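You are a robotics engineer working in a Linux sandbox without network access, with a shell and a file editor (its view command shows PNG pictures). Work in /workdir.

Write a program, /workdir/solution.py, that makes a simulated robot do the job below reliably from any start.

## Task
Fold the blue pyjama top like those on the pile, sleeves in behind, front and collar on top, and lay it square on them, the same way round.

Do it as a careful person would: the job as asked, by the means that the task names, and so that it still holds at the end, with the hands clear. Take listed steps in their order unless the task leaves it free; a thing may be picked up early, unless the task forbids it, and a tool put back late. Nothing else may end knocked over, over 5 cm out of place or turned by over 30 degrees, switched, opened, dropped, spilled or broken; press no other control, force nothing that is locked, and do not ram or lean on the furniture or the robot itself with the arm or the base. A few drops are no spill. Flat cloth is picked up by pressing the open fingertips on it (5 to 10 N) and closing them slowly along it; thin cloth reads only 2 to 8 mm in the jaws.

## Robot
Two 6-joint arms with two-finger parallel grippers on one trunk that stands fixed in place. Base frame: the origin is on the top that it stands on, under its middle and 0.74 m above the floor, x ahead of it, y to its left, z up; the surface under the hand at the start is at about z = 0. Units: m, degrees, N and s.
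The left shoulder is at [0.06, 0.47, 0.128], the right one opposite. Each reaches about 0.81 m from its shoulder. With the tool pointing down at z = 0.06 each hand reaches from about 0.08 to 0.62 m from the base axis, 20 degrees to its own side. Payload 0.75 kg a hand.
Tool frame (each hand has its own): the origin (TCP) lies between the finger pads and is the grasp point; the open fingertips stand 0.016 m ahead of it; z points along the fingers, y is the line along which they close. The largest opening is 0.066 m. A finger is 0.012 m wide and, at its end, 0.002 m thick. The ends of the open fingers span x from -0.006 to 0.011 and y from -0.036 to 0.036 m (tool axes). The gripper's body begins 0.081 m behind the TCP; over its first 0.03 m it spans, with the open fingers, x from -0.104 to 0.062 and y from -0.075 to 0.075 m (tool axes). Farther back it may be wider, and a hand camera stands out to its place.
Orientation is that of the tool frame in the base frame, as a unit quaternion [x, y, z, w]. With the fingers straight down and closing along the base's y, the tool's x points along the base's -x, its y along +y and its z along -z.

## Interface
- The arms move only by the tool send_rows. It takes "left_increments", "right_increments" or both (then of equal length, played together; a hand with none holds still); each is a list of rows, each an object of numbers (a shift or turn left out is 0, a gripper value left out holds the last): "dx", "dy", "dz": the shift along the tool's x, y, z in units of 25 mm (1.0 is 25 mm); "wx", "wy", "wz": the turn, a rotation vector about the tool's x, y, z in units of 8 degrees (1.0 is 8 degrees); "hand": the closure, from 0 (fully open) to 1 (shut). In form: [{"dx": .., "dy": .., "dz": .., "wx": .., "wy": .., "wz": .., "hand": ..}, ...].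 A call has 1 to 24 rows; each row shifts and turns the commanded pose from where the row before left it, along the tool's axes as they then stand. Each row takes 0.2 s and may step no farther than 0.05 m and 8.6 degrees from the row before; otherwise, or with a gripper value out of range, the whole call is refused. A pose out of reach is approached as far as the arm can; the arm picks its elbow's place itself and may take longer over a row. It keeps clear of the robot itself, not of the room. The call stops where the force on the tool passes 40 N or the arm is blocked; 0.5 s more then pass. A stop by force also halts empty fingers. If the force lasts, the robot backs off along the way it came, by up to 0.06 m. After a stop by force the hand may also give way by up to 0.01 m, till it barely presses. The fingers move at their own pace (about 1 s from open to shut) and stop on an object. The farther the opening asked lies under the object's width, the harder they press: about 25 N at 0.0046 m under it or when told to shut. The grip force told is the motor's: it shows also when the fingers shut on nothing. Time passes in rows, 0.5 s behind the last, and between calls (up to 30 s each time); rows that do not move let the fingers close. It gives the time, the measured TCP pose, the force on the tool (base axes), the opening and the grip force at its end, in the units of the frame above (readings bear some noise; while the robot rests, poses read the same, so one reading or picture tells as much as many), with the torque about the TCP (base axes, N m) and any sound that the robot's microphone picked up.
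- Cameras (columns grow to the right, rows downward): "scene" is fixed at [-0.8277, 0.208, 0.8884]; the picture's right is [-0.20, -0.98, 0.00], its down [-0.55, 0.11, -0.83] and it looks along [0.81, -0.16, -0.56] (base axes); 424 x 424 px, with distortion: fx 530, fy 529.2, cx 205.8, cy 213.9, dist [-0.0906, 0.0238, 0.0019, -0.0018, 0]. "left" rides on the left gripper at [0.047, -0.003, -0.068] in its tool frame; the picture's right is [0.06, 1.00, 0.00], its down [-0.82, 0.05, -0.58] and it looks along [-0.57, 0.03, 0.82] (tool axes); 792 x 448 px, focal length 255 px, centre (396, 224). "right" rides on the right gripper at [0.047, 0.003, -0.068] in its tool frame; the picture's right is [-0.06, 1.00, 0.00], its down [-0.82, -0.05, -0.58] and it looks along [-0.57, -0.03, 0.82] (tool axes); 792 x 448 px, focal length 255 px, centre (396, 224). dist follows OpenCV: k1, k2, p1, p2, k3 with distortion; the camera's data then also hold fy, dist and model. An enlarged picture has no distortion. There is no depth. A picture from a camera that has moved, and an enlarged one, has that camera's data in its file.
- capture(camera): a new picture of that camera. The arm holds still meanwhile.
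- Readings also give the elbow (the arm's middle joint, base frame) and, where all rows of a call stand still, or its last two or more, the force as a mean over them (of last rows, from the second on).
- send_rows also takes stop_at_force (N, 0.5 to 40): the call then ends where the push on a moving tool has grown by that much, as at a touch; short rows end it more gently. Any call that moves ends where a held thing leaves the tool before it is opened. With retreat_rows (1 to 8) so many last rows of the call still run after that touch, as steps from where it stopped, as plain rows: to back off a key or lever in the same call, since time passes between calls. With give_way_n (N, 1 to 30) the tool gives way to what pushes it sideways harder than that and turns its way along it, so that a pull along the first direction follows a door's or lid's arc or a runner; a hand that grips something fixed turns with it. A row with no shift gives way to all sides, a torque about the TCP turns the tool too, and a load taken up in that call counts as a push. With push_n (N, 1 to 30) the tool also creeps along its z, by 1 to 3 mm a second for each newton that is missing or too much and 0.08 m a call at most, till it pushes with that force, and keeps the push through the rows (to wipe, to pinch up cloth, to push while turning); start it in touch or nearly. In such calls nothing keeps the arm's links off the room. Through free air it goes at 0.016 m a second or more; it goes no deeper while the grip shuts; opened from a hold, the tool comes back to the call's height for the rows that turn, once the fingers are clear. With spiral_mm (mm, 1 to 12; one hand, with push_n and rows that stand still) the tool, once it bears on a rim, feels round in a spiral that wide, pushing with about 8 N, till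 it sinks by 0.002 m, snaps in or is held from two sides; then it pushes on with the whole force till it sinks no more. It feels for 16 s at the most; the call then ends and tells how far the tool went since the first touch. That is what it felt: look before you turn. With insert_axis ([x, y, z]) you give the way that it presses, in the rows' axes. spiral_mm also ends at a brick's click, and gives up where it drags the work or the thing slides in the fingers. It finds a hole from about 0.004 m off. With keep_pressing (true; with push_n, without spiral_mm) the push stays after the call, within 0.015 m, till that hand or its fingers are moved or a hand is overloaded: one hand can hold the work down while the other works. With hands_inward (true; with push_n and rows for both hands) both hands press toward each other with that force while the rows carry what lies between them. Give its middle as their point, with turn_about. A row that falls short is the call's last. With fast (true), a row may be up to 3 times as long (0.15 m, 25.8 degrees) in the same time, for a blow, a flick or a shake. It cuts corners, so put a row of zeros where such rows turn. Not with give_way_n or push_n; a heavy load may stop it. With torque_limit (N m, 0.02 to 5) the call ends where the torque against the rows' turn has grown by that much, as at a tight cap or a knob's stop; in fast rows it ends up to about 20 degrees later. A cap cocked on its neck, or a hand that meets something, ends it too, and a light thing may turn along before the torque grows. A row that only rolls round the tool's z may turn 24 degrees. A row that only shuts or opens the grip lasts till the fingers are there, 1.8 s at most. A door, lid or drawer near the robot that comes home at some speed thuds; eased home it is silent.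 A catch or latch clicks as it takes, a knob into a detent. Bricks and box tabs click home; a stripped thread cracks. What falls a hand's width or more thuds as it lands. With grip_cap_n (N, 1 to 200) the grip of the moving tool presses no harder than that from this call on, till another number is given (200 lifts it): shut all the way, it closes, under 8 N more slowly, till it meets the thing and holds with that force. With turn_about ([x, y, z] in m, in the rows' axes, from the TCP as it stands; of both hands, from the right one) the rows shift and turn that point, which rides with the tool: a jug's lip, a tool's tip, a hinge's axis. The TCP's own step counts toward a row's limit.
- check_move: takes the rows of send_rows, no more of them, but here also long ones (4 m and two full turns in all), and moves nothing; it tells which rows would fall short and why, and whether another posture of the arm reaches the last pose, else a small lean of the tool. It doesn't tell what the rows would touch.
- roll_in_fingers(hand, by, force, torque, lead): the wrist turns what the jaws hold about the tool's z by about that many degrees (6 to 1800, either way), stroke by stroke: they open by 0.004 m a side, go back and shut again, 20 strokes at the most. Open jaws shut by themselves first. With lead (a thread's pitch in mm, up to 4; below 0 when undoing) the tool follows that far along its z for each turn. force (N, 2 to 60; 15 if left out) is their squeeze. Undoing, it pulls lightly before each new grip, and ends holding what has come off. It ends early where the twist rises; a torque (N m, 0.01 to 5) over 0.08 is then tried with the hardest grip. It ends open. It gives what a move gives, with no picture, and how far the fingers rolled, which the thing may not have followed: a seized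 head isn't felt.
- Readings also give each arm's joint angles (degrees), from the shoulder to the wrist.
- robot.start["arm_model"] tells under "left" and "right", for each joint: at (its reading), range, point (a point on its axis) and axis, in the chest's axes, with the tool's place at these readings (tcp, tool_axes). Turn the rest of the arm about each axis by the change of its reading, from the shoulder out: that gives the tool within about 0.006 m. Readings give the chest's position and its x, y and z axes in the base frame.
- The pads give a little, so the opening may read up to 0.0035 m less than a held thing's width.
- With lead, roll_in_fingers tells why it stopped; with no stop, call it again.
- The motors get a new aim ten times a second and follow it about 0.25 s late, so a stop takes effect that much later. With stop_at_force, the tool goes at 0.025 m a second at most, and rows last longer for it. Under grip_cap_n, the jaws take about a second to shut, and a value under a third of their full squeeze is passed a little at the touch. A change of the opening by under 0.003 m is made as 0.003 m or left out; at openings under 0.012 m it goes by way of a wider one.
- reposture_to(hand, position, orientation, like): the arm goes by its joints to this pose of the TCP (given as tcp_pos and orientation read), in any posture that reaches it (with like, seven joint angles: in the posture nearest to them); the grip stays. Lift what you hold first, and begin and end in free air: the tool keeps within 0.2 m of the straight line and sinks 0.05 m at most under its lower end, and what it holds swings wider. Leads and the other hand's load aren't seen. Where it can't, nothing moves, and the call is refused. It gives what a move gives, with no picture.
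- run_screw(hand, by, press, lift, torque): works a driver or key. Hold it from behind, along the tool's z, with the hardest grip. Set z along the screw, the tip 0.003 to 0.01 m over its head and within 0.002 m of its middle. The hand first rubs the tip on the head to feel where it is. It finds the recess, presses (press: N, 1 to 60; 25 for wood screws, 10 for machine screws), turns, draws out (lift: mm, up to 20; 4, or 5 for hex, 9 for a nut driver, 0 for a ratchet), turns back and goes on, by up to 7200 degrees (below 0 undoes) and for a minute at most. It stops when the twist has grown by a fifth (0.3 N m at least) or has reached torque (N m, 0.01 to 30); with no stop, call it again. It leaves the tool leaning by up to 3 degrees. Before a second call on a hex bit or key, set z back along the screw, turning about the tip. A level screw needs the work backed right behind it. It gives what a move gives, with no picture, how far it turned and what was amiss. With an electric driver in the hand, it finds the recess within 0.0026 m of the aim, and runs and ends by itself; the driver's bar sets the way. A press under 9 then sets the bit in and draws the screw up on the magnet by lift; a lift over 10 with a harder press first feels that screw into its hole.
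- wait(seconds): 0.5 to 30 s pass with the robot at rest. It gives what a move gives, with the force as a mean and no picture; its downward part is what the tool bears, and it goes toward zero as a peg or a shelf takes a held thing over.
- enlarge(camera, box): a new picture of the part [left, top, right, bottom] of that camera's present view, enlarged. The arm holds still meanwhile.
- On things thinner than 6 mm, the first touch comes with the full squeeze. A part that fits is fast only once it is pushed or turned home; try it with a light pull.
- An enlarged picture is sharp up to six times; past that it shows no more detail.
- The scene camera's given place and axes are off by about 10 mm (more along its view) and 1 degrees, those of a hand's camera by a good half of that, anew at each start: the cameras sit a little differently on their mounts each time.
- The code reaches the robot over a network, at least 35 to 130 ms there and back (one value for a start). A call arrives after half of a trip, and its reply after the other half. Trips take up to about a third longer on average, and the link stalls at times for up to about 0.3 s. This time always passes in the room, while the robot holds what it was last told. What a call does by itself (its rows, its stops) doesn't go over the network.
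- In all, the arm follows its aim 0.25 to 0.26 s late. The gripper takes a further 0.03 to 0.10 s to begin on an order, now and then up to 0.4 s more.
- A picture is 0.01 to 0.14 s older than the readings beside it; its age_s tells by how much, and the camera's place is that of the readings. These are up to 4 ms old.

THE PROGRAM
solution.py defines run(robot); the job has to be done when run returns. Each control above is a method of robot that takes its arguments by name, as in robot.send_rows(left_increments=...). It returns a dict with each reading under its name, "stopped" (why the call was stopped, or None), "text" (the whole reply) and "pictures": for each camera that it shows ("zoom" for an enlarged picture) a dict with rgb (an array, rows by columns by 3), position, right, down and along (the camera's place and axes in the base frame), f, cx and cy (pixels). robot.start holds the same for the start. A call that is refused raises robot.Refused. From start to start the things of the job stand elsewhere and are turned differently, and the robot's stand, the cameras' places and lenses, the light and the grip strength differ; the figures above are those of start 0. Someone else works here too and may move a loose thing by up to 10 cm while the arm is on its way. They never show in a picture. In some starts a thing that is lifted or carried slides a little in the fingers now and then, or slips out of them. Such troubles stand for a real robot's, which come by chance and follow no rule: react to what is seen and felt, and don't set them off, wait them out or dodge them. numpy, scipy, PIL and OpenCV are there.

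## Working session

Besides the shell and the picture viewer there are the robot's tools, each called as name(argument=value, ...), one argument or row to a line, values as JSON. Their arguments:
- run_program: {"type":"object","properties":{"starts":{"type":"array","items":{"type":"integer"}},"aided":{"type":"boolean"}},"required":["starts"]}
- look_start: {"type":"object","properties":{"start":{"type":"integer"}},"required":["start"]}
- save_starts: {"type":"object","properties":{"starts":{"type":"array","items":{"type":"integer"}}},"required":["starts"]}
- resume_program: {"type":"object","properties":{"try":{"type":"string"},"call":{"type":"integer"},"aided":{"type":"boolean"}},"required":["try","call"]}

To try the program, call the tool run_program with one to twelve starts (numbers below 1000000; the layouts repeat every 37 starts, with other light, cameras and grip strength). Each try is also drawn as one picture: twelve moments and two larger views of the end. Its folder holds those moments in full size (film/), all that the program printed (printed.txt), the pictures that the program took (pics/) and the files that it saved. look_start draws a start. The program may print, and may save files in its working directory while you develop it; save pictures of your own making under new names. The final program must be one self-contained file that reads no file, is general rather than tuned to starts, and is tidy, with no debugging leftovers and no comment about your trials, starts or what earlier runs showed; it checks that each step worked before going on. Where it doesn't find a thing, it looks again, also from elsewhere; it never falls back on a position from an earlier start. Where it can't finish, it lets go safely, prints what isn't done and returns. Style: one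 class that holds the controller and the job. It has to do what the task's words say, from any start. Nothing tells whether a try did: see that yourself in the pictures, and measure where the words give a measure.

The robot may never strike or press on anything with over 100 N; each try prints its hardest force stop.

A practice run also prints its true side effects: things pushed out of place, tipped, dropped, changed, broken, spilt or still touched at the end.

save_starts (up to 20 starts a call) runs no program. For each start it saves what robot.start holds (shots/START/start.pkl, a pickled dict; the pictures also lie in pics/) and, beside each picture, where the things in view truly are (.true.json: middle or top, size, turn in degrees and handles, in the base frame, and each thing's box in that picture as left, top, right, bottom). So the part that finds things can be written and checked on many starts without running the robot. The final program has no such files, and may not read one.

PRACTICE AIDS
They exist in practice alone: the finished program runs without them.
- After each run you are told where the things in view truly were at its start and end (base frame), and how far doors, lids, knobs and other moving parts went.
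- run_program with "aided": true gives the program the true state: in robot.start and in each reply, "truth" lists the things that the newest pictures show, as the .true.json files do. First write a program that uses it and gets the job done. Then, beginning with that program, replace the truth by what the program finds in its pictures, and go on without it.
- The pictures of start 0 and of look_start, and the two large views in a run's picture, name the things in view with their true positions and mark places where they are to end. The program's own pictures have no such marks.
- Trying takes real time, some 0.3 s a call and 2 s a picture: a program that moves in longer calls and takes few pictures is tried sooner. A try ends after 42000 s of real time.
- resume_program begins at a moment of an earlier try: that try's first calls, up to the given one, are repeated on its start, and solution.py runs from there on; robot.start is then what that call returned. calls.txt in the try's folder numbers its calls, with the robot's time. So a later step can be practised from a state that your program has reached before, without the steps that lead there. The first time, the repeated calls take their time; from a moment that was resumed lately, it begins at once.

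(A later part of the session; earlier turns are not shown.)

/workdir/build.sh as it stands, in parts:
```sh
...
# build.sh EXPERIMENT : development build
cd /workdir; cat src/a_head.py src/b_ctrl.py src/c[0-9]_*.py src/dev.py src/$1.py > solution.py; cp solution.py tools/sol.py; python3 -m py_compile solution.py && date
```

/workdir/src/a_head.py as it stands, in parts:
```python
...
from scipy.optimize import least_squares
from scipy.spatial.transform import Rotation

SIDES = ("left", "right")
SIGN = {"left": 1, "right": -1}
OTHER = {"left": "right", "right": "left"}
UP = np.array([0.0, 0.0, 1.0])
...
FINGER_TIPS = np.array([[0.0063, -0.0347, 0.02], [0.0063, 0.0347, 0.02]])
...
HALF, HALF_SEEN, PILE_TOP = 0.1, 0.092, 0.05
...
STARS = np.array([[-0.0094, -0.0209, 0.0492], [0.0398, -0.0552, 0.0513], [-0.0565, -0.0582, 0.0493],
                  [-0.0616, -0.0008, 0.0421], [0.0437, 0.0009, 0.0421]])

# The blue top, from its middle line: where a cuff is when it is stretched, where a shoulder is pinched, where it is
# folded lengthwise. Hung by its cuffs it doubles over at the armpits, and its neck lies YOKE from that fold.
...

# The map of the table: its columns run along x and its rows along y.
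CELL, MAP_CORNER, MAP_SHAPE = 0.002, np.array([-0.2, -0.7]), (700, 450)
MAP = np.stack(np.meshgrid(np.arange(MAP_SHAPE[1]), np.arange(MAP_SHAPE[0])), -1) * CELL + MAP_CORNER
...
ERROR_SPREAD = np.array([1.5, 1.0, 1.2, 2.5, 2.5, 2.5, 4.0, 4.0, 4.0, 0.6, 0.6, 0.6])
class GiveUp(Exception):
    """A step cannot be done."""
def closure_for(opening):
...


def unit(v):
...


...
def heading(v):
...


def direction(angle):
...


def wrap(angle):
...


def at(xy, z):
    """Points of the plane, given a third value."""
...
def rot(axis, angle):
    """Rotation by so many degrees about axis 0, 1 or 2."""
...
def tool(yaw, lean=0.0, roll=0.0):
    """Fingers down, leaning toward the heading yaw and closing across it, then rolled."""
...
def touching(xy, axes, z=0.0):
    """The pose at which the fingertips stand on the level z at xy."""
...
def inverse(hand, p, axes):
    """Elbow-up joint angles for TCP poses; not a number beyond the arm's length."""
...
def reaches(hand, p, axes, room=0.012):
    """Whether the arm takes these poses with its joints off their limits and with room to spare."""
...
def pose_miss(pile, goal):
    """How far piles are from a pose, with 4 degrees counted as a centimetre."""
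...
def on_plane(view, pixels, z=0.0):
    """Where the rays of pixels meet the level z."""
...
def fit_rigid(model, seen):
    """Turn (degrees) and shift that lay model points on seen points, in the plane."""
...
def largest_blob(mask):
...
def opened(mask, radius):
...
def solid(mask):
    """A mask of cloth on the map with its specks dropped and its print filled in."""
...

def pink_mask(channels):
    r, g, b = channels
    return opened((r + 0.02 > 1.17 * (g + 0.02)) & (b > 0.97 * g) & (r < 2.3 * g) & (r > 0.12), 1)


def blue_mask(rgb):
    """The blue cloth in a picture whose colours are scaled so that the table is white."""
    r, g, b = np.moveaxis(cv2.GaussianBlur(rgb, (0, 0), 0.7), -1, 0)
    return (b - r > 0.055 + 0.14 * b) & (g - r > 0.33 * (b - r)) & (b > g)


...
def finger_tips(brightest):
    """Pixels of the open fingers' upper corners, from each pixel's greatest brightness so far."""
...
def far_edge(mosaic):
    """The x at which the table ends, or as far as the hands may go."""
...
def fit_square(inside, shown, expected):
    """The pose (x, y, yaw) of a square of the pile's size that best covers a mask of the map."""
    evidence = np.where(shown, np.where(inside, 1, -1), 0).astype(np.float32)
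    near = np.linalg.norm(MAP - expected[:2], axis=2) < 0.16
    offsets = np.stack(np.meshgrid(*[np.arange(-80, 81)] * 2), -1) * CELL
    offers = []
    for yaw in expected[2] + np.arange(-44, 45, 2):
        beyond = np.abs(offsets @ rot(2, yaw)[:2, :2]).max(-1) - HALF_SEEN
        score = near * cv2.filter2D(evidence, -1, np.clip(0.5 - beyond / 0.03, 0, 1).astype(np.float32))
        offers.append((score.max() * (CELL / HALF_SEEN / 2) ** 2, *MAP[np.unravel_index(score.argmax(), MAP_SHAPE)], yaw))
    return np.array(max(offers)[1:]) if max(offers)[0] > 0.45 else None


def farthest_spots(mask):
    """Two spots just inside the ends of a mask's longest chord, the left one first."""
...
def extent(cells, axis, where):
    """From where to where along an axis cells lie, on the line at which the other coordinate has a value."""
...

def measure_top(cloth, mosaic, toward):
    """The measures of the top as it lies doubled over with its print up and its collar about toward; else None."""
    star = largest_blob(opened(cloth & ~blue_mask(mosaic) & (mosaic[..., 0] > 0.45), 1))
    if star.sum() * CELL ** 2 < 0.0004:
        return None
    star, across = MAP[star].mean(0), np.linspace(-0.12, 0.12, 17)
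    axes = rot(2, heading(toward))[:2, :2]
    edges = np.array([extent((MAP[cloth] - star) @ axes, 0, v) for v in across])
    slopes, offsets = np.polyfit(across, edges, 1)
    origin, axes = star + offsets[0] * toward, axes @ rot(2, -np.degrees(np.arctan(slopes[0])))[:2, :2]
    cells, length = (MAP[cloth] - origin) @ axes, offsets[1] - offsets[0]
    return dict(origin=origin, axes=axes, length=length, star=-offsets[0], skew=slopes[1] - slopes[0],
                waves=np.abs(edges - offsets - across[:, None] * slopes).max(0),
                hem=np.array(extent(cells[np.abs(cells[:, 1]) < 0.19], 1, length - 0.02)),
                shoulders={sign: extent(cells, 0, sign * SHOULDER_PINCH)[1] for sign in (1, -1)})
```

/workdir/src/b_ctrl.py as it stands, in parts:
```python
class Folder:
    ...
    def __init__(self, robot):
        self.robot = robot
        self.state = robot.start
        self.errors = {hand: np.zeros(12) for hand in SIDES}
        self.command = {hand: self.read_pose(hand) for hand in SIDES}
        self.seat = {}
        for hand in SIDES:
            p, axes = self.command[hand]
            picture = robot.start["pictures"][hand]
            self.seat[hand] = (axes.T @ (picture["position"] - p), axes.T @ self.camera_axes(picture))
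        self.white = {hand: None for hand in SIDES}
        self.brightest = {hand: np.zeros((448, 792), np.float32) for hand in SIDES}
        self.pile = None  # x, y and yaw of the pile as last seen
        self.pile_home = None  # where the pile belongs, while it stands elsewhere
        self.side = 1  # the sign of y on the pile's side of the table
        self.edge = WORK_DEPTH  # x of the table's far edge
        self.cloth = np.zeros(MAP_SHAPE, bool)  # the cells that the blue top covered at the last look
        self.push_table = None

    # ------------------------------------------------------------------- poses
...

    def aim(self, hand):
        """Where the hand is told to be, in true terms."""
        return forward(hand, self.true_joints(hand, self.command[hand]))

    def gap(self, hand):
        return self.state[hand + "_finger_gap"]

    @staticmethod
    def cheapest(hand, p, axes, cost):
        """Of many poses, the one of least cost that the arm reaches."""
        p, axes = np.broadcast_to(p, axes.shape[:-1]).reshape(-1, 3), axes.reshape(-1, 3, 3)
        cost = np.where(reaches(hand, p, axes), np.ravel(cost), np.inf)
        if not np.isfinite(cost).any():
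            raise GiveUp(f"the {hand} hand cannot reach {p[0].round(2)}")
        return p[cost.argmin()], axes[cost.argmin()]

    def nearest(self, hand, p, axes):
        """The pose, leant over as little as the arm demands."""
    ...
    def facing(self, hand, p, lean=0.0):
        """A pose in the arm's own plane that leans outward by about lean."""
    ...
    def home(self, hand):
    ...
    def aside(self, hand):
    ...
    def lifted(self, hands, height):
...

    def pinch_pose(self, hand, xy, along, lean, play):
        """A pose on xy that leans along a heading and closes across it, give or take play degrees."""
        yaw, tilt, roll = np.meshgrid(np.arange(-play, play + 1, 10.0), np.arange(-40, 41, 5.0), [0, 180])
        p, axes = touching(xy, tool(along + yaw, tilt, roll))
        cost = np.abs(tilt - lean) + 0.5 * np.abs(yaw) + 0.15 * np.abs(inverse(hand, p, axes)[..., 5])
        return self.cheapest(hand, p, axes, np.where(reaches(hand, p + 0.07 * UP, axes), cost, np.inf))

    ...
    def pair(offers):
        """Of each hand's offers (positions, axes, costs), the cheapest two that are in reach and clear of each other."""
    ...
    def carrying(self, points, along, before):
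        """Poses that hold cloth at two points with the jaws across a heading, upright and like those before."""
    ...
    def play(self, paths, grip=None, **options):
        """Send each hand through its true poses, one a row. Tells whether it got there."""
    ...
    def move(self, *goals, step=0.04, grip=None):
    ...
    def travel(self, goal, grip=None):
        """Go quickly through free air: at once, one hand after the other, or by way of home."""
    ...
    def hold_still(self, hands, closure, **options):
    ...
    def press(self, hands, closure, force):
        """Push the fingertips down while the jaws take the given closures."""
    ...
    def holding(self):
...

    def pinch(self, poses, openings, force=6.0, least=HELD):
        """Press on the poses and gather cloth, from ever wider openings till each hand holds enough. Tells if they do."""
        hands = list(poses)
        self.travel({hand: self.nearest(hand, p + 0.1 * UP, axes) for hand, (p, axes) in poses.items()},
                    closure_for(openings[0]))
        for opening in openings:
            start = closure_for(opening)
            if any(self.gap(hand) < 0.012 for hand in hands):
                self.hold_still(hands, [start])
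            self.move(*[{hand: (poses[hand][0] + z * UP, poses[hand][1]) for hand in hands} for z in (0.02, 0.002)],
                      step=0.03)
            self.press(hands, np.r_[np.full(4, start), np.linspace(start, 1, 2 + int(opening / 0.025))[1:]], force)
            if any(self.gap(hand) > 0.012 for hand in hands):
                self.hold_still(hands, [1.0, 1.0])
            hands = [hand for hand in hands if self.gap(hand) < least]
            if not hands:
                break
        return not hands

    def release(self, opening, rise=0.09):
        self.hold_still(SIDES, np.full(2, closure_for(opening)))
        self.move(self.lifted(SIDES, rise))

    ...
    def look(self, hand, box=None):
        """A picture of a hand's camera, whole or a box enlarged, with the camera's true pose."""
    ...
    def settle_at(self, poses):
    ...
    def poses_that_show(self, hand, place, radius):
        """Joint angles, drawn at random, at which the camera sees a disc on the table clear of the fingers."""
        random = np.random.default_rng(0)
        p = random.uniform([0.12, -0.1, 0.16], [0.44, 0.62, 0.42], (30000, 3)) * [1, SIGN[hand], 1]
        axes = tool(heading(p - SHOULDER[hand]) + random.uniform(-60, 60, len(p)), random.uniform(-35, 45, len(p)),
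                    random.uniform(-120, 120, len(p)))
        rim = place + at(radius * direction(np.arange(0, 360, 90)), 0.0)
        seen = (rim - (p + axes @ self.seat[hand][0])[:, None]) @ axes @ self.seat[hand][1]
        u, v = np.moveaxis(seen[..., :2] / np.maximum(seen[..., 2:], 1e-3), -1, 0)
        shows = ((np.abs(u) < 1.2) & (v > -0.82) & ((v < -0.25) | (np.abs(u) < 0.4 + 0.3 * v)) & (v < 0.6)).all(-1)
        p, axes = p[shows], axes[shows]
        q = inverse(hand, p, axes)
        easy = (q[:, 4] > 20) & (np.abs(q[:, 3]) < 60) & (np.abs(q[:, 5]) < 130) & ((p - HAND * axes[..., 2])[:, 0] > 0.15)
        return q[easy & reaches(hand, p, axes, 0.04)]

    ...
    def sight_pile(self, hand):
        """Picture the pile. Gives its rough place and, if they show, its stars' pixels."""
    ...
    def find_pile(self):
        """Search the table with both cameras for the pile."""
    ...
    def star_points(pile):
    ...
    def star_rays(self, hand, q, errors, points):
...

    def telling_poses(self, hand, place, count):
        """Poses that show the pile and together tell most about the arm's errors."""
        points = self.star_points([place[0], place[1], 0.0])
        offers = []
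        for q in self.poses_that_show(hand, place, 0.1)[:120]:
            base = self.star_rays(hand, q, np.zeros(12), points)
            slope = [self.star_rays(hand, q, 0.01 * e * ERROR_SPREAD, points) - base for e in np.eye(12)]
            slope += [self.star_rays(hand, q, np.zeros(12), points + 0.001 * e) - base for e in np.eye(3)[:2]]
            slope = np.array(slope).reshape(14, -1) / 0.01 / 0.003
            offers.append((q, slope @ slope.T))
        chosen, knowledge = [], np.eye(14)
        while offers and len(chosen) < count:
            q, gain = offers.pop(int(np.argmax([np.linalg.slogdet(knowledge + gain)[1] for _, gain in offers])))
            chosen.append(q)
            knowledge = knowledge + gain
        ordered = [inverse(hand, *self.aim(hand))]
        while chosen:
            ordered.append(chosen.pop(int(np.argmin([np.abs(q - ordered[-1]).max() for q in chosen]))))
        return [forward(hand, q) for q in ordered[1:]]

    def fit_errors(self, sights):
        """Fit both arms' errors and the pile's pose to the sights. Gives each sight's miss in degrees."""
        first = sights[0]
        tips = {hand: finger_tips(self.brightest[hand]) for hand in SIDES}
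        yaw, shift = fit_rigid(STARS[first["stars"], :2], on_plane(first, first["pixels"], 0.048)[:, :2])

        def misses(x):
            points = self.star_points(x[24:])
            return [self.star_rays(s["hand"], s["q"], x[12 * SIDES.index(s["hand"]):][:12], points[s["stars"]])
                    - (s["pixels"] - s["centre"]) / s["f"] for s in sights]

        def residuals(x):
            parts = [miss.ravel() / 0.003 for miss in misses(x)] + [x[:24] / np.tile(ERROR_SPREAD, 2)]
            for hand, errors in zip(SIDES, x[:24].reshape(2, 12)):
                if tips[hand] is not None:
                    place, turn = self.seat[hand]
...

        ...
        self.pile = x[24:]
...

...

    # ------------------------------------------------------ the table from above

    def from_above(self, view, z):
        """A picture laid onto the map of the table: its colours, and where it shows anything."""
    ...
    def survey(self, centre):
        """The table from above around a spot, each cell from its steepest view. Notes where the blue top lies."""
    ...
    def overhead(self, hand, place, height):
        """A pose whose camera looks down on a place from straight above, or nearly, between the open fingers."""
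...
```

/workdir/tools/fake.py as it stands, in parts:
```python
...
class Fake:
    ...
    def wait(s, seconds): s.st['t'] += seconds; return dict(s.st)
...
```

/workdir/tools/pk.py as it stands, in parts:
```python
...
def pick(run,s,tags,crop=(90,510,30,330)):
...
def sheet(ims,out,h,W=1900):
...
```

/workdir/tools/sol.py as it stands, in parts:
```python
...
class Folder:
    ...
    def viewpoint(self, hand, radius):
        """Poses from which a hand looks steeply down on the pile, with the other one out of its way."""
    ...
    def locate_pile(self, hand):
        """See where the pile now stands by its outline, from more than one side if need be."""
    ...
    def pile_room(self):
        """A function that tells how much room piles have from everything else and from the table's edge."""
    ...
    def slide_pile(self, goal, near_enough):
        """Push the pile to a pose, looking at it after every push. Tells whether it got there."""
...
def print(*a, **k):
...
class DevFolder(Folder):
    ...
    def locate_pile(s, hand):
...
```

```bash
cd /workdir && for d in runs/017_*; do echo $d $(grep "^edge" $d/log.txt) $(grep -A1 -m1 "^\[L\]" $d/log.txt | tail -1 | cut -c1-150); done; python3 tools/pk.py 017 'L' 300 m 149 151 152 155 158 162 163 171 179; python3 - <<'E'
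import sys; sys.path.insert(0,'/workdir/tools')
from pk import *
ims=[]
for r,s in [('017',s) for s in (149,151,152,155,158,162,163,171,179)]+[('016',s) for s in (115,117,119)]:
    ims+=pick(r,s,['L'],crop=(60,540,30,330))
sheet(ims,'m',290)
E
```

```text
runs/017_start149 edge 0.52 truth [[0.38, -0.459, 0.007], [0.417, 0.086, 0.043], [0.298, -0.005, 0.003], [0.294, -0.328, 0.007]] [0.258, -0.168, 0.006] 0.05 [[0.453, 0.071,
runs/017_start151 edge 0.56 truth [[0.276, 0.445, 0.004], [0.234, -0.078, 0.014], [0.395, 0.0, 0.003], [0.387, 0.324, 0.004]] [0.431, 0.162, 0.006] 0.045 [[0.257, 0.453, 0.
runs/017_start152 edge 0.416 truth [[0.297, -0.436, 0.005], [0.283, 0.09, 0.003], [0.276, -0.008, 0.004], [0.275, -0.328, 0.004]] [0.237, -0.17, 0.006] 0.059 [[0.372, 0.1, 0
runs/017_start155 edge 0.516 truth [[0.401, -0.437, 0.006], [0.388, 0.094, 0.021], [0.312, 0.004, 0.003], [0.301, -0.316, 0.01]] [0.267, -0.155, 0.006] 0.057 [[0.466, 0.066,
runs/017_start158 edge 0.56 truth [[0.276, 0.445, 0.004], [0.257, -0.084, 0.023], [0.38, 0.0, 0.003], [0.372, 0.322, 0.006]] [0.416, 0.164, 0.006] 0.063 [[0.269, 0.447, 0.0
runs/017_start159
runs/017_start162 edge 0.47000000000000003 truth [[0.352, -0.429, 0.004], [0.339, 0.107, 0.021], [0.314, -0.006, 0.002], [0.308, -0.326, 0.005]] [0.272, -0.167, 0.006] 0.063 [[0.394, 0.11
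runs/017_start163 edge 0.522 truth [[0.385, -0.41, 0.005], [0.39, 0.093, 0.036], [0.318, 0.002, 0.003], [0.318, -0.32, 0.007]] [0.279, -0.158, 0.006] 0.053 [[0.443, -0.417,
runs/017_start164 edge 0.56 truth [[0.205, 0.239, 0.004], [0.27, 0.039, 0.004], [0.145, 0.144, 0.001], [0.134, 0.16, 0.001]] [0.219, 0.108, 0.003] 0.1 [[0.075, 0.193, 0.033
runs/017_start171 edge 0.56 truth [[0.238, 0.427, 0.004], [0.291, -0.051, 0.01], [0.393, 0.049, 0.005], [0.38, 0.371, 0.004]] [0.427, 0.209, 0.006] 0.06 [[0.239, 0.431, 0.0
runs/017_start173
runs/017_start179 edge 0.514 truth [[0.4, -0.426, 0.005], [0.42, 0.083, 0.051], [0.325, -0.001, 0.003], [0.31, -0.325, 0.004]] [0.279, -0.162, 0.006] 0.057 [[0.428, 0.107, 0
```

View /workdir/v/m.png

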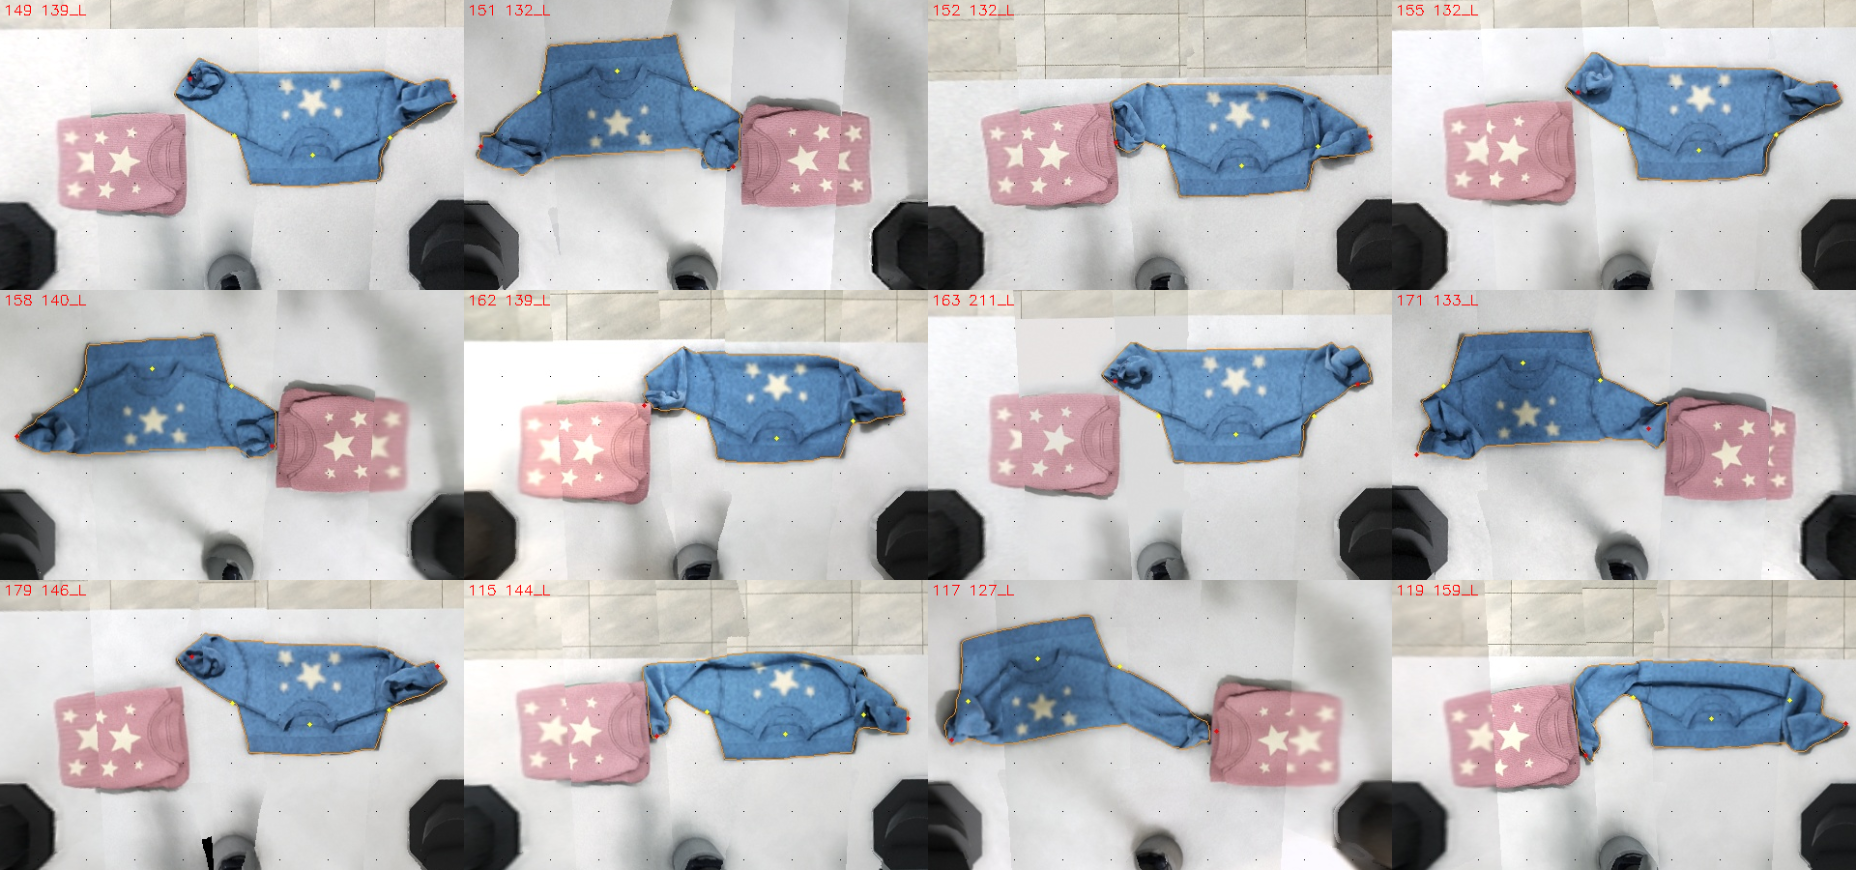

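```bash
cd /workdir && cp -r src src_017 && python3 - <<'E'
import re
def sub(path, old, new, count=1):
    s=open(path).read(); assert old in s,(path,old[:60]); open(path,'w').write(s.replace(old,new,count))
def between(path, a, b, new):
    s=open(path).read(); i=s.index(a); j=s.index(b,i) if b else len(s); open(path,'w').write(s[:i]+new+s[j:])
A='src/a_head.py'; B='src/b_ctrl.py'
sub(A,"from scipy.spatial.transform import Rotation\n","from scipy.spatial.transform import Rotation\nfrom scipy.stats import theilslopes\n")
between(A,"# The blue top, from its middle line","# The map of the table",'''# The blue top: half its span when it is held out by the cuffs, and how far its collar lies beyond the big star.
HALF_SPAN, COLLAR = 0.347, 0.12

# Where it is pinched (beyond the big star, off its middle line): beside the collar, and on the fold along its side.
NECK_PINCH, SIDE_PINCH, FOLD_MARGIN = (0.077, 0.088), (0.075, 0.11), 0.018

# What the jaws read with any cloth in them, and with all layers of the doubled top.
HELD, ALL_LAYERS = 0.0012, 0.0028
NECK_OPENINGS, NECK_FORCE, LINE_OPENINGS = (0.031, 0.034, 0.038), 4.0, (0.045, 0.052, 0.06)

# The way on which the top is laid out from its cuffs: distance from its hem, and height.
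SPREAD_WAY = [(-0.02, 0.36), (0.0, 0.31), (0.11, 0.18), (0.235, 0.09)]

# The way on which it is lifted by its side: the share of its turn to the pile's heading, its offset and its height.
RISE = [(0, 0.11, 0.08), (0, 0.09, 0.22), (0.25, 0.06, 0.32), (0.5, 0.04, 0.41), (0.75, 0.02, 0.5), (1, 0.0, 0.58)]

# The way on which it is laid on the pile in pleats: across the pile, toward its collar, above its top, and how much
# higher and farther across than the collar's end the folded end is held.
HANG = [(0.0, 0.15, 0.545, 0.02, 0.0), (0.005, 0.1, 0.545, 0.02, 0.0)]
PLEATS = [[(0.01, 0.1, 0.515, 0.02, 0.0), (0.09, 0.09, 0.415, 0.02, 0.0)],
          [(-0.04, 0.05, 0.29, 0.02, -0.005), (-0.132, 0.025, 0.215, 0.02, -0.015)],
          [(-0.1, 0.018, 0.205, 0.02, -0.012), (-0.022, 0.008, 0.175, 0.012, -0.006)],
          [(0.048, 0.0, 0.115, 0.005, 0.0), (0.083, 0.0, 0.06, 0.0, 0.0), (0.092, 0.0, 0.04, 0.0, 0.0)]]
SWEEP, TUCK_DEPTH, TUCK_LEAN = 0.015, 0.012, 40

''')
between(A,"def pink_mask","def blue_mask",'''def pink_mask(channels):
    """The pink cloth, told by its want of green, which is the same in warm and in cold light."""
    r, g, b = (np.log(channel + 0.02) for channel in channels)
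    want = (r + b) / 2 - g
    return opened((want > 0.085) & (want < 0.38) & (r > b - 0.03) & (channels[0] > 0.12), 1)


''')
between(A,"def measure_top",None,'''def measure_top(cloth, mosaic, toward):
    """The measures of the top if it lies flat and doubled over, its print up and its collar about toward; else None.

    Its origin is the middle of the fold; from there its axes run to the hem and across.
    """
    star = largest_blob(opened(cloth & ~blue_mask(mosaic) & (mosaic[..., 0] > 0.45), 1))
    if star.sum() * CELL ** 2 < 0.0004:
        return None
    star, across = MAP[star].mean(0), np.linspace(-0.11, 0.11, 23)
    axes = rot(2, heading(toward))[:2, :2]
    edges = np.array([extent((MAP[cloth] - star) @ axes, 0, v) for v in across])
    slopes, offsets = np.transpose([theilslopes(edge, across)[:2] for edge in edges.T])
    waves = np.percentile(np.abs(edges - offsets - across[:, None] * slopes), 80, axis=0)
    axes = axes @ rot(2, -np.degrees(np.arctan(slopes[0])))[:2, :2]
    top = dict(origin=star + offsets[0] * axes[:, 0], axes=axes, length=offsets[1] - offsets[0], star=-offsets[0])
    flat = waves.max() < 0.012 and abs(slopes[1] - slopes[0]) < 0.2
    return top if flat and 0.18 < top["length"] < 0.27 and 0.04 < top["star"] < 0.11 else None


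def side_profile(cells, side):
    """Along one side of the top on the pile: the places, how far out it reaches at each, and where its edge lies."""
    cells = cells @ rot(2, 90 * side)[:2, :2]
    places = np.linspace(-0.1, 0.1, 51)
    reach = np.array([extent(cells, 0, place)[1] for place in places])
    return places, reach, np.percentile(reach[np.abs(places) < 0.075], 40)
''')
# ---- controller
sub(B,"        self.pile_home = None  # where the pile belongs, while it stands elsewhere\n","        self.pile_home = None  # where the pile belongs\n        self.sights = []  # for each place at which the pile has stood, the sights of its print\n")
between(B,"    def pinch_pose","    @staticmethod\n    def pair",'''    def fingertip_pose(self, hand, place, along, lean, play):
        """A pose with the fingertips at a place that leans along a heading and closes across it, give or take play."""
        yaw, tilt, roll = np.meshgrid(np.arange(-play, play + 1, 10.0), np.arange(-40, 41, 5.0), [0, 180])
        p, axes = touching(place[:2], tool(along + yaw, tilt, roll), place[2])
        cost = np.abs(tilt - lean) + 0.5 * np.abs(yaw) + 0.15 * np.abs(inverse(hand, p, axes)[..., 5])
        return self.cheapest(hand, p, axes, np.where(reaches(hand, p + 0.07 * UP, axes), cost, np.inf))

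''')
between(B,"    def pinch(self","    def release",'''    def pinch(self, poses, openings, nudges, force=6.0, least=HELD):
        """Press on the poses and gather cloth. Tells whether both hands hold enough.

        A hand that does not tries again from the next opening, with its spot moved by its nudge.
        """
        hands = list(poses)
        self.travel({hand: self.nearest(hand, p + 0.1 * UP, axes) for hand, (p, axes) in poses.items()},
                    closure_for(openings[0]))
        for attempt, opening in enumerate(openings):
            start = closure_for(opening)
            if attempt:
                self.hold_still(hands, [start])
            spots = {hand: poses[hand][0] + at(attempt * nudges[hand], 0.0) for hand in hands}
            self.move({hand: self.nearest(hand, spots[hand] + 0.022 * UP, poses[hand][1]) for hand in hands}, step=0.03)
            lag = {hand: (spots[hand] - self.pose(hand)[0]).clip(-0.008, 0.008) for hand in hands}
            self.move({hand: self.nearest(hand, spots[hand] + at(lag[hand], 0.002), poses[hand][1]) for hand in hands})
            self.press(hands, np.r_[np.full(4, start), np.linspace(start, 1, 2 + int(opening / 0.025))[1:]], force)
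            if any(self.gap(hand) > 0.012 for hand in hands):
                self.hold_still(hands, [1.0, 1.0])
            hands = [hand for hand in hands if self.gap(hand) < least]
            if not hands:
                break
        return not hands

''')
sub(B,"[0.12, -0.1, 0.16], [0.44, 0.62, 0.42]","[0.12, -0.16, 0.16], [0.44, 0.62, 0.44]")
sub(B,'''        seen = (rim - (p + axes @ self.seat[hand][0])[:, None]) @ axes @ self.seat[hand][1]
''','''        eye = p + axes @ self.seat[hand][0]
        seen = (rim - eye[:, None]) @ axes @ self.seat[hand][1]
''')
sub(B,"        p, axes = p[shows], axes[shows]\n","        shows &= (eye - place)[:, 2] > 0.5 * np.linalg.norm(eye - place, axis=1)\n        p, axes = p[shows], axes[shows]\n")
between(B,"    def telling_poses","        offers = []",'''    def telling_poses(self, hand, place, count, batch):
        """Poses, out of a batch of those that show the pile, that together tell most about the arm's errors."""
        points = self.star_points([place[0], place[1], 0.0])
''')
sub(B,"self.poses_that_show(hand, place, 0.1)[:120]","self.poses_that_show(hand, place, 0.1)[batch::3][:100]")
between(B,"    def fit_errors","    # ------------------------------------------------------ the table from above",'''    def fit_errors(self):
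        """Fit both arms' errors and the pile's poses to all sights. Gives the latest sights' misses in degrees."""
        tips = {hand: finger_tips(self.brightest[hand]) for hand in SIDES}
        x = np.zeros(24)
        for first, *_ in self.sights:
            yaw, shift = fit_rigid(STARS[first["stars"], :2], on_plane(first, first["pixels"], 0.048)[:, :2])
            x = np.r_[x, shift, yaw]

        def misses(x):
            errors = dict(zip(SIDES, x[:24].reshape(2, 12)))
            return [self.star_rays(s["hand"], s["q"], errors[s["hand"]], self.star_points(pile)[s["stars"]])
                    - (s["pixels"] - s["centre"]) / s["f"]
                    for pile, sights in zip(x[24:].reshape(-1, 3), self.sights) for s in sights]

        def residuals(x):
            parts = [miss.ravel() / 0.003 for miss in misses(x)] + [x[:24] / np.tile(ERROR_SPREAD, 2)]
            for hand, errors in zip(SIDES, x[:24].reshape(2, 12)):
                if tips[hand] is not None:
                    place, turn = self.seat[hand]
                    v = (FINGER_TIPS - place - errors[6:9] / 1000) @ turn
                    v = v @ Rotation.from_rotvec(errors[9:], True).as_matrix()
                    seen = (tips[hand] - [395.5, 223.5]) / 255.3
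                    parts.append((v[:, :2] / v[:, 2:] - seen).ravel() / 0.006)
            return np.concatenate(parts)

        for loss in ("linear", "soft_l1"):
            x = least_squares(residuals, x, loss=loss, f_scale=2.0, x_scale="jac", max_nfev=30).x
        self.errors = dict(zip(SIDES, x[:24].reshape(2, 12)))
        self.pile_home, self.pile = x[24:27], x[-3:]
        return np.array([np.degrees(np.abs(miss).mean()) for miss in misses(x)[-len(self.sights[-1]):]])

    def gather_sights(self, place, sights):
        """Look at the print on the pile from many poses of each arm."""
        for hand in sorted(SIDES, key=lambda hand: -SIGN[hand] * place[1]):
            self.travel({OTHER[hand]: self.aside(OTHER[hand]), hand: self.home(hand)})
            for batch, count in enumerate((7, 3, 3)):
                for pose in self.telling_poses(hand, place, count, batch):
                    self.settle_at({hand: pose})
                    sights += filter(None, self.sight_pile(hand)[1:])
                if sights:
                    self.fit_errors()
                    place = at(self.pile, 0.045)
                if sum(sight["hand"] == hand for sight in sights) >= 6:
                    break

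    def calibrate(self):
        """Learn where hands, cameras and the pile truly are, from the pile where it now stands."""
        before = self.errors
        for attempt in range(3):
            place = at(self.pile, 0.045) if self.sights and not attempt else self.find_pile()
            sights = []
            self.sights.append(sights)
            self.gather_sights(place, sights)
            if sights:
                good = [sight for sight, miss in zip(sights, self.fit_errors()) if miss < 0.3]
                if len(good) >= len(sights) - 2 and all(sum(s["hand"] == hand for s in good) >= 3 for hand in SIDES):
                    sights[:] = good
                    self.fit_errors()
                    return
            self.sights.pop()
            self.errors = before
        raise GiveUp("the cameras cannot be calibrated on the pile")

''')
sub(B,"        self.push_table = None\n","        self.push_table = None  # see push_styles\n")
E
cat > src/c2_spread.py <<'E'

    def stand(self):
        """Where the pile stands while the top is folded: in both hands' reach, its collar toward the middle."""
        return np.array([min(0.26, self.edge - 0.12), 0.205 * self.side, 90.0 + 90.0 * self.side])

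    def stage_pile(self):
        """Slide the pile to its stand, unless it is there or the top is in the way. Tells whether it moved."""
        if pose_miss(self.pile, self.stand()) < 0.035 or self.pile_room()(self.stand()) < -0.01:
            return False
        if self.pile_room()(self.stand()) < 0.03 and self.cloth.sum() * CELL ** 2 < 0.05:
            return False
        self.slide_pile(self.stand(), 0.022)
        if len(self.sights) < 2:
            self.calibrate()
        return True

    # ------------------------------------------------------- spreading the top

    def find_top(self):
        """Look for the blue top all over the table, then at it from right above."""
        for y in (-0.1, 0.1, -0.25):
            if self.cloth.sum() * CELL ** 2 < 0.008:
                self.survey(np.array([0.3, y * self.side]))
        if self.cloth.sum() * CELL ** 2 < 0.008:
            raise GiveUp("the blue top is not in sight")
        self.survey(MAP[self.cloth].mean(0).clip([0.2, -0.2], [0.3, 0.2]))

    def take_cuffs(self):
        """Pinch the cloth at its two farthest ends, keeping off the pile and the table's edge."""
        from_pile = np.abs((MAP - self.pile[:2]) @ rot(2, self.pile[2])[:2, :2]).max(-1) - HALF
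        free = self.cloth & (from_pile > 0.015) & (MAP[..., 0] < self.edge - 0.015)
        if free.sum() * CELL ** 2 < 0.004:
            raise GiveUp("the blue top cannot be picked up where it lies")
        spots = dict(zip(SIDES, farthest_spots(free)))
        inward = {hand: unit(spots[OTHER[hand]] - spots[hand]) for hand in SIDES}
        poses = {hand: self.fingertip_pose(hand, at(spots[hand], 0.0), heading(inward[hand]), 20, 40) for hand in SIDES}
        return self.pinch(poses, (0.066, 0.066), {hand: 0.018 * inward[hand] for hand in SIDES})

    def clothesline(self, x, y, z, half, lean=15):
        return {hand: self.facing(hand, [x, y + SIGN[hand] * half, z], lean) for hand in SIDES}

    def stretch(self, y):
        """Lift the cloth and draw it out between the hands, unless it pulls at them. Tells if both still hold it."""
        self.move(self.lifted(SIDES, 0.06), self.clothesline(0.3, y, 0.25, 0.15, 30), step=0.045)
        for half in (0.21, 0.25, 0.285, 0.315, HALF_SPAN):
            if not self.holding():
                return False
            self.move(self.clothesline(0.32, y, min(0.42, half + 0.12), half, 40), step=0.045)
            if sum(SIGN[hand] * (self.aim(hand)[0] - self.pose(hand)[0])[1] for hand in SIDES) > 0.024:
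                return False
        return self.holding()

    def spread(self, toward):
        """Hang the top by its cuffs and lay it down doubled over, its collar toward +x or -x."""
        y, hem = -0.115 * self.side, min(0.19, self.edge - 0.27) if toward < 0 else min(0.48, self.edge - 0.02)
        way = [self.clothesline(max(hem - toward * on, 0.125), y, z, HALF_SPAN) for on, z in SPREAD_WAY]
        way.append(self.clothesline(hem - toward * 0.22, y - 0.035 * self.side, 0.09, 0.235))
        if self.take_cuffs() and self.stretch(y) and self.move(way[0]):
            self.move(*way[1:], step=0.035)
        self.let_go()

    def see_top(self, toward):
        mosaic = self.survey(np.array([0.3, -0.115 * self.side]))
        return measure_top(self.cloth, mosaic, np.array([toward, 0.0]))

    def align(self, top):
        """Draw the yoke over the body by both sides of its collar, till that lies at the hem."""
        along, shift = top["axes"][:, 0], top["length"] - top["star"] - COLLAR
        yaw, tilt, roll = (a.ravel() for a in np.meshgrid([-10, 0, 10], np.arange(-40, 41, 5.0), [0, 180]))
        offers, nudges = {}, {}
        for out in (top["axes"][:, 1], -top["axes"][:, 1]):
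            hand = SIDES[int(out[1] < 0)]
            spot = top["origin"] + (top["star"] + NECK_PINCH[0]) * along + NECK_PINCH[1] * out
            p, axes = touching(spot, tool(heading(-out) + yaw, tilt, roll))
            offers[hand] = (p, axes, tilt ** 2 + yaw ** 2 + 0.05 * inverse(hand, p, axes)[:, 5] ** 2)
            nudges[hand] = 0.004 * out - 0.006 * along
        if self.pinch(self.pair(offers), NECK_OPENINGS, nudges, NECK_FORCE):
            poses = {hand: self.aim(hand) for hand in SIDES}
            self.move(*[{hand: self.nearest(hand, at(p[:2] + on * along + [0, 0.003 * SIGN[hand]], z), axes)
                         for hand, (p, axes) in poses.items()} for on, z in ((0, 0.07), (shift, 0.066), (shift, 0.024))],
                      step=0.025)
        self.release(0.03)

    def lay_out(self):
        """Spread the top and even it up, looking at it after every step. Gives its measures."""
        for toward in -self.side * np.array([1, 1, -1, 1]):
            self.find_top()
            self.spread(toward)
            top = self.see_top(toward)
            if self.stage_pile():
                top = self.see_top(toward)
            for _ in range(3):
                if top and top["length"] - top["star"] - COLLAR > 0.018:
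                    self.align(top)
                    top = self.see_top(toward)
            if top:
                return top
        raise GiveUp("the blue top does not come to lie flat")

    def let_go(self):
        """Open the hands and lift them clear; what they hold up in the air is first lowered beside the pile."""
        if any(self.gap(hand) < 0.02 and self.aim(hand)[0][2] > 0.15 for hand in SIDES):
            half = max(abs(self.aim("left")[0][1] - self.aim("right")[0][1]) / 2, 0.1)
            self.move(self.clothesline(0.27, -0.12 * self.side, self.aim("left")[0][2].clip(0.3, 0.45), min(half, 0.2)),
                      self.clothesline(0.27, -0.14 * self.side, 0.12, min(half, 0.2)))
        self.release(0.066)
E
cat > src/c3_fold.py <<'E'

    # --------------------------------------------------- folding onto the pile

    def spot_pile(self):
        """See exactly where the pile stands, by its print."""
        for hand in sorted(SIDES, key=lambda hand: -SIGN[hand] * self.side):
            self.settle_at(self.viewpoint(hand, 0.12))
            sight = self.sight_pile(hand)[1]
            if sight:
                seen = [on_plane(sight, pixel, STARS[star, 2])[:2] for pixel, star in zip(sight["pixels"], sight["stars"])]
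                yaw, shift = fit_rigid(STARS[sight["stars"], :2], np.array(seen))
                self.pile = np.r_[shift, yaw]
                return
        self.locate_pile(hand)

    def fold_onto_pile(self, top):
        """Pinch the top along one side fold, hang it over the pile and lay it down in pleats. Tells if it held."""
        toward, sign = top["axes"][:, 0], np.sign(top["axes"][1, 1] * self.side)
        inner, outer = SIDES[self.side > 0], SIDES[self.side < 0]
        ends = {inner: min(top["star"] + SIDE_PINCH[0], top["length"] - 0.02), outer: FOLD_MARGIN}
        span, off_middle = ends[inner] - ends[outer], (ends[inner] + ends[outer] - top["length"]) / 2
        start, behind = heading(toward), 180 * (toward[0] < 0)
        lying, goal = top["origin"] + top["length"] / 2 * toward, start + wrap(self.pile[2] + 90 - start)
        yaw, lean = (a.ravel() for a in np.meshgrid(np.arange(-30, 31, 5.0), np.arange(-45, 46, 2.5)))
        last = grips = self.pair({hand: (*touching(top["origin"] + top["axes"] @ [ends[hand], sign * SIDE_PINCH[1]],
                                                   tool(start + behind + yaw, lean)), lean ** 2 + 4 * yaw ** 2)
                                  for hand in SIDES})
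        stages = [[(lying + share * ([0.29, 0.0] - lying), start + share * (goal - start), across, 0, z, share * HANG[0][3], 0)
                   for share, across, z in RISE]]
        stages += [[(self.pile[:2], goal, across, on, PILE_TOP + z, tilt, skew) for across, on, z, tilt, skew in stage]
                   for stage in [HANG] + PLEATS]
        for stage in stages:
            for index, (middle, angle, across, on, z, tilt, skew) in enumerate(stage):
                ahead, out = direction(angle), sign * direction(angle + 90)
                centre = at(middle + (on + off_middle) * ahead + across * out, z)
                half = at(np.sqrt(span ** 2 - tilt ** 2 - skew ** 2) * ahead - skew * out, -tilt) / 2
                last = stage[index] = self.carrying({inner: centre + half, outer: centre - half}, angle + behind, last)
        nudges = {hand: 0.004 * way * toward - 0.004 * sign * top["axes"][:, 1] for hand, way in ((inner, 0), (outer, 1))}
        if not (self.pinch(grips, LINE_OPENINGS, nudges, least=ALL_LAYERS) and self.move(*stages[0], step=0.04)
                and self.holding()):
            self.let_go()
            return False
        self.move(*stages[1], step=0.02)
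        self.lay(stages[2:])
        self.hold_still(SIDES, [0.6, 0.6])
        swept = {hand: (self.aim(hand)[0] + at(SWEEP * out, 0.0), self.aim(hand)[1]) for hand in SIDES}
        self.move(*[{hand: self.nearest(hand, p - back * axes[:, 2], axes) for hand, (p, axes) in swept.items()}
                    for back in (0.0, 0.04)], step=0.02)
        self.move(self.lifted(SIDES, 0.08))
        return True

    def lay(self, pleats):
        self.state = self.robot.wait(seconds=1.0)
        self.move(*sum(pleats, []), step=0.022)

    def outline(self):
        """The cells that the blue top covers on the pile, in the pile's axes."""
        hand = SIDES[self.side < 0]
        self.settle_at({hand: self.overhead(hand, at(self.pile, 0.07), 0.42), OTHER[hand]: self.aside(OTHER[hand])})
        rgb, shown = self.from_above(self.look(hand), 0.062)
        return (MAP[largest_blob(solid(blue_mask(rgb) & shown))] - self.pile[:2]) @ rot(2, self.pile[2])[:2, :2]

    def tuck(self, side, place, reach, edge):
        """Push what peeks out at a place on one side of the folded top back in under its edge."""
        axes = rot(2, self.pile[2] + 90 * side)[:2, :2]
        way = [at(self.pile[:2] + axes @ [out, place], z) for out, z in (
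            (reach + 0.02, 0.13), (reach + 0.02, 0.04), (min(reach, HALF + 0.005), 0.047), (edge - TUCK_DEPTH, 0.055),
            (edge + 0.025, 0.06), (edge + 0.025, 0.13))]
        hand = SIDES[self.side < 0]
        lean = self.fingertip_pose(hand, way[1], heading(-axes[:, 0]), TUCK_LEAN, 20)[1]
        poses = [{hand: self.nearest(hand, *touching(point[:2], lean, point[2]))} for point in way]
        self.travel(poses[0], closure_for(0.016))
        self.move(poses[1], step=0.03)
        self.move(*poses[2:-1], step=0.015)
        self.move(poses[-1], grip=0.0)

    def neaten(self):
        """Tuck in whatever peeks out of the folded top. Tells whether it lies square on the pile."""
        for attempt in range(5):
            cells = self.outline()
            offers = []
            for side in range(4):
                places, reach, edge = side_profile(cells, side)
                inside = np.clip(edge, HALF - 0.008, HALF + 0.008)
                offers.append((reach.max() - inside, side, places[reach > reach.max() - 0.003].mean(), reach.max(), inside, edge))
            excess, *spot, _ = max(offers)
            if excess < 0.01 or excess > 0.08 or attempt == 4:
                break
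            self.tuck(*spot)
        return excess < 0.015 and all(abs(offer[-1] - HALF) < 0.025 for offer in offers)

    # ----------------------------------------------------------------- the job

    def fold(self):
        """Fold the top onto the pile. Tells whether it lies there neatly."""
        self.calibrate()
        self.side = 1 if self.pile[1] > 0 else -1
        self.edge = far_edge(self.survey(np.array([0.3, -0.08 * self.side])))
        self.locate_pile(SIDES[self.side < 0])
        self.stage_pile()
        for _ in range(3):
            top = self.lay_out()
            self.spot_pile()
            if self.fold_onto_pile(top):
                self.cloth[:] = False
                return self.neaten()
        raise GiveUp("the blue top keeps slipping from the fingers")

    def put_pile_back(self):
        """Slide the pile back to where it stood. Tells whether it is there."""
        return self.slide_pile(self.pile_home, 0.022)
E
```

```text
(no output)
```

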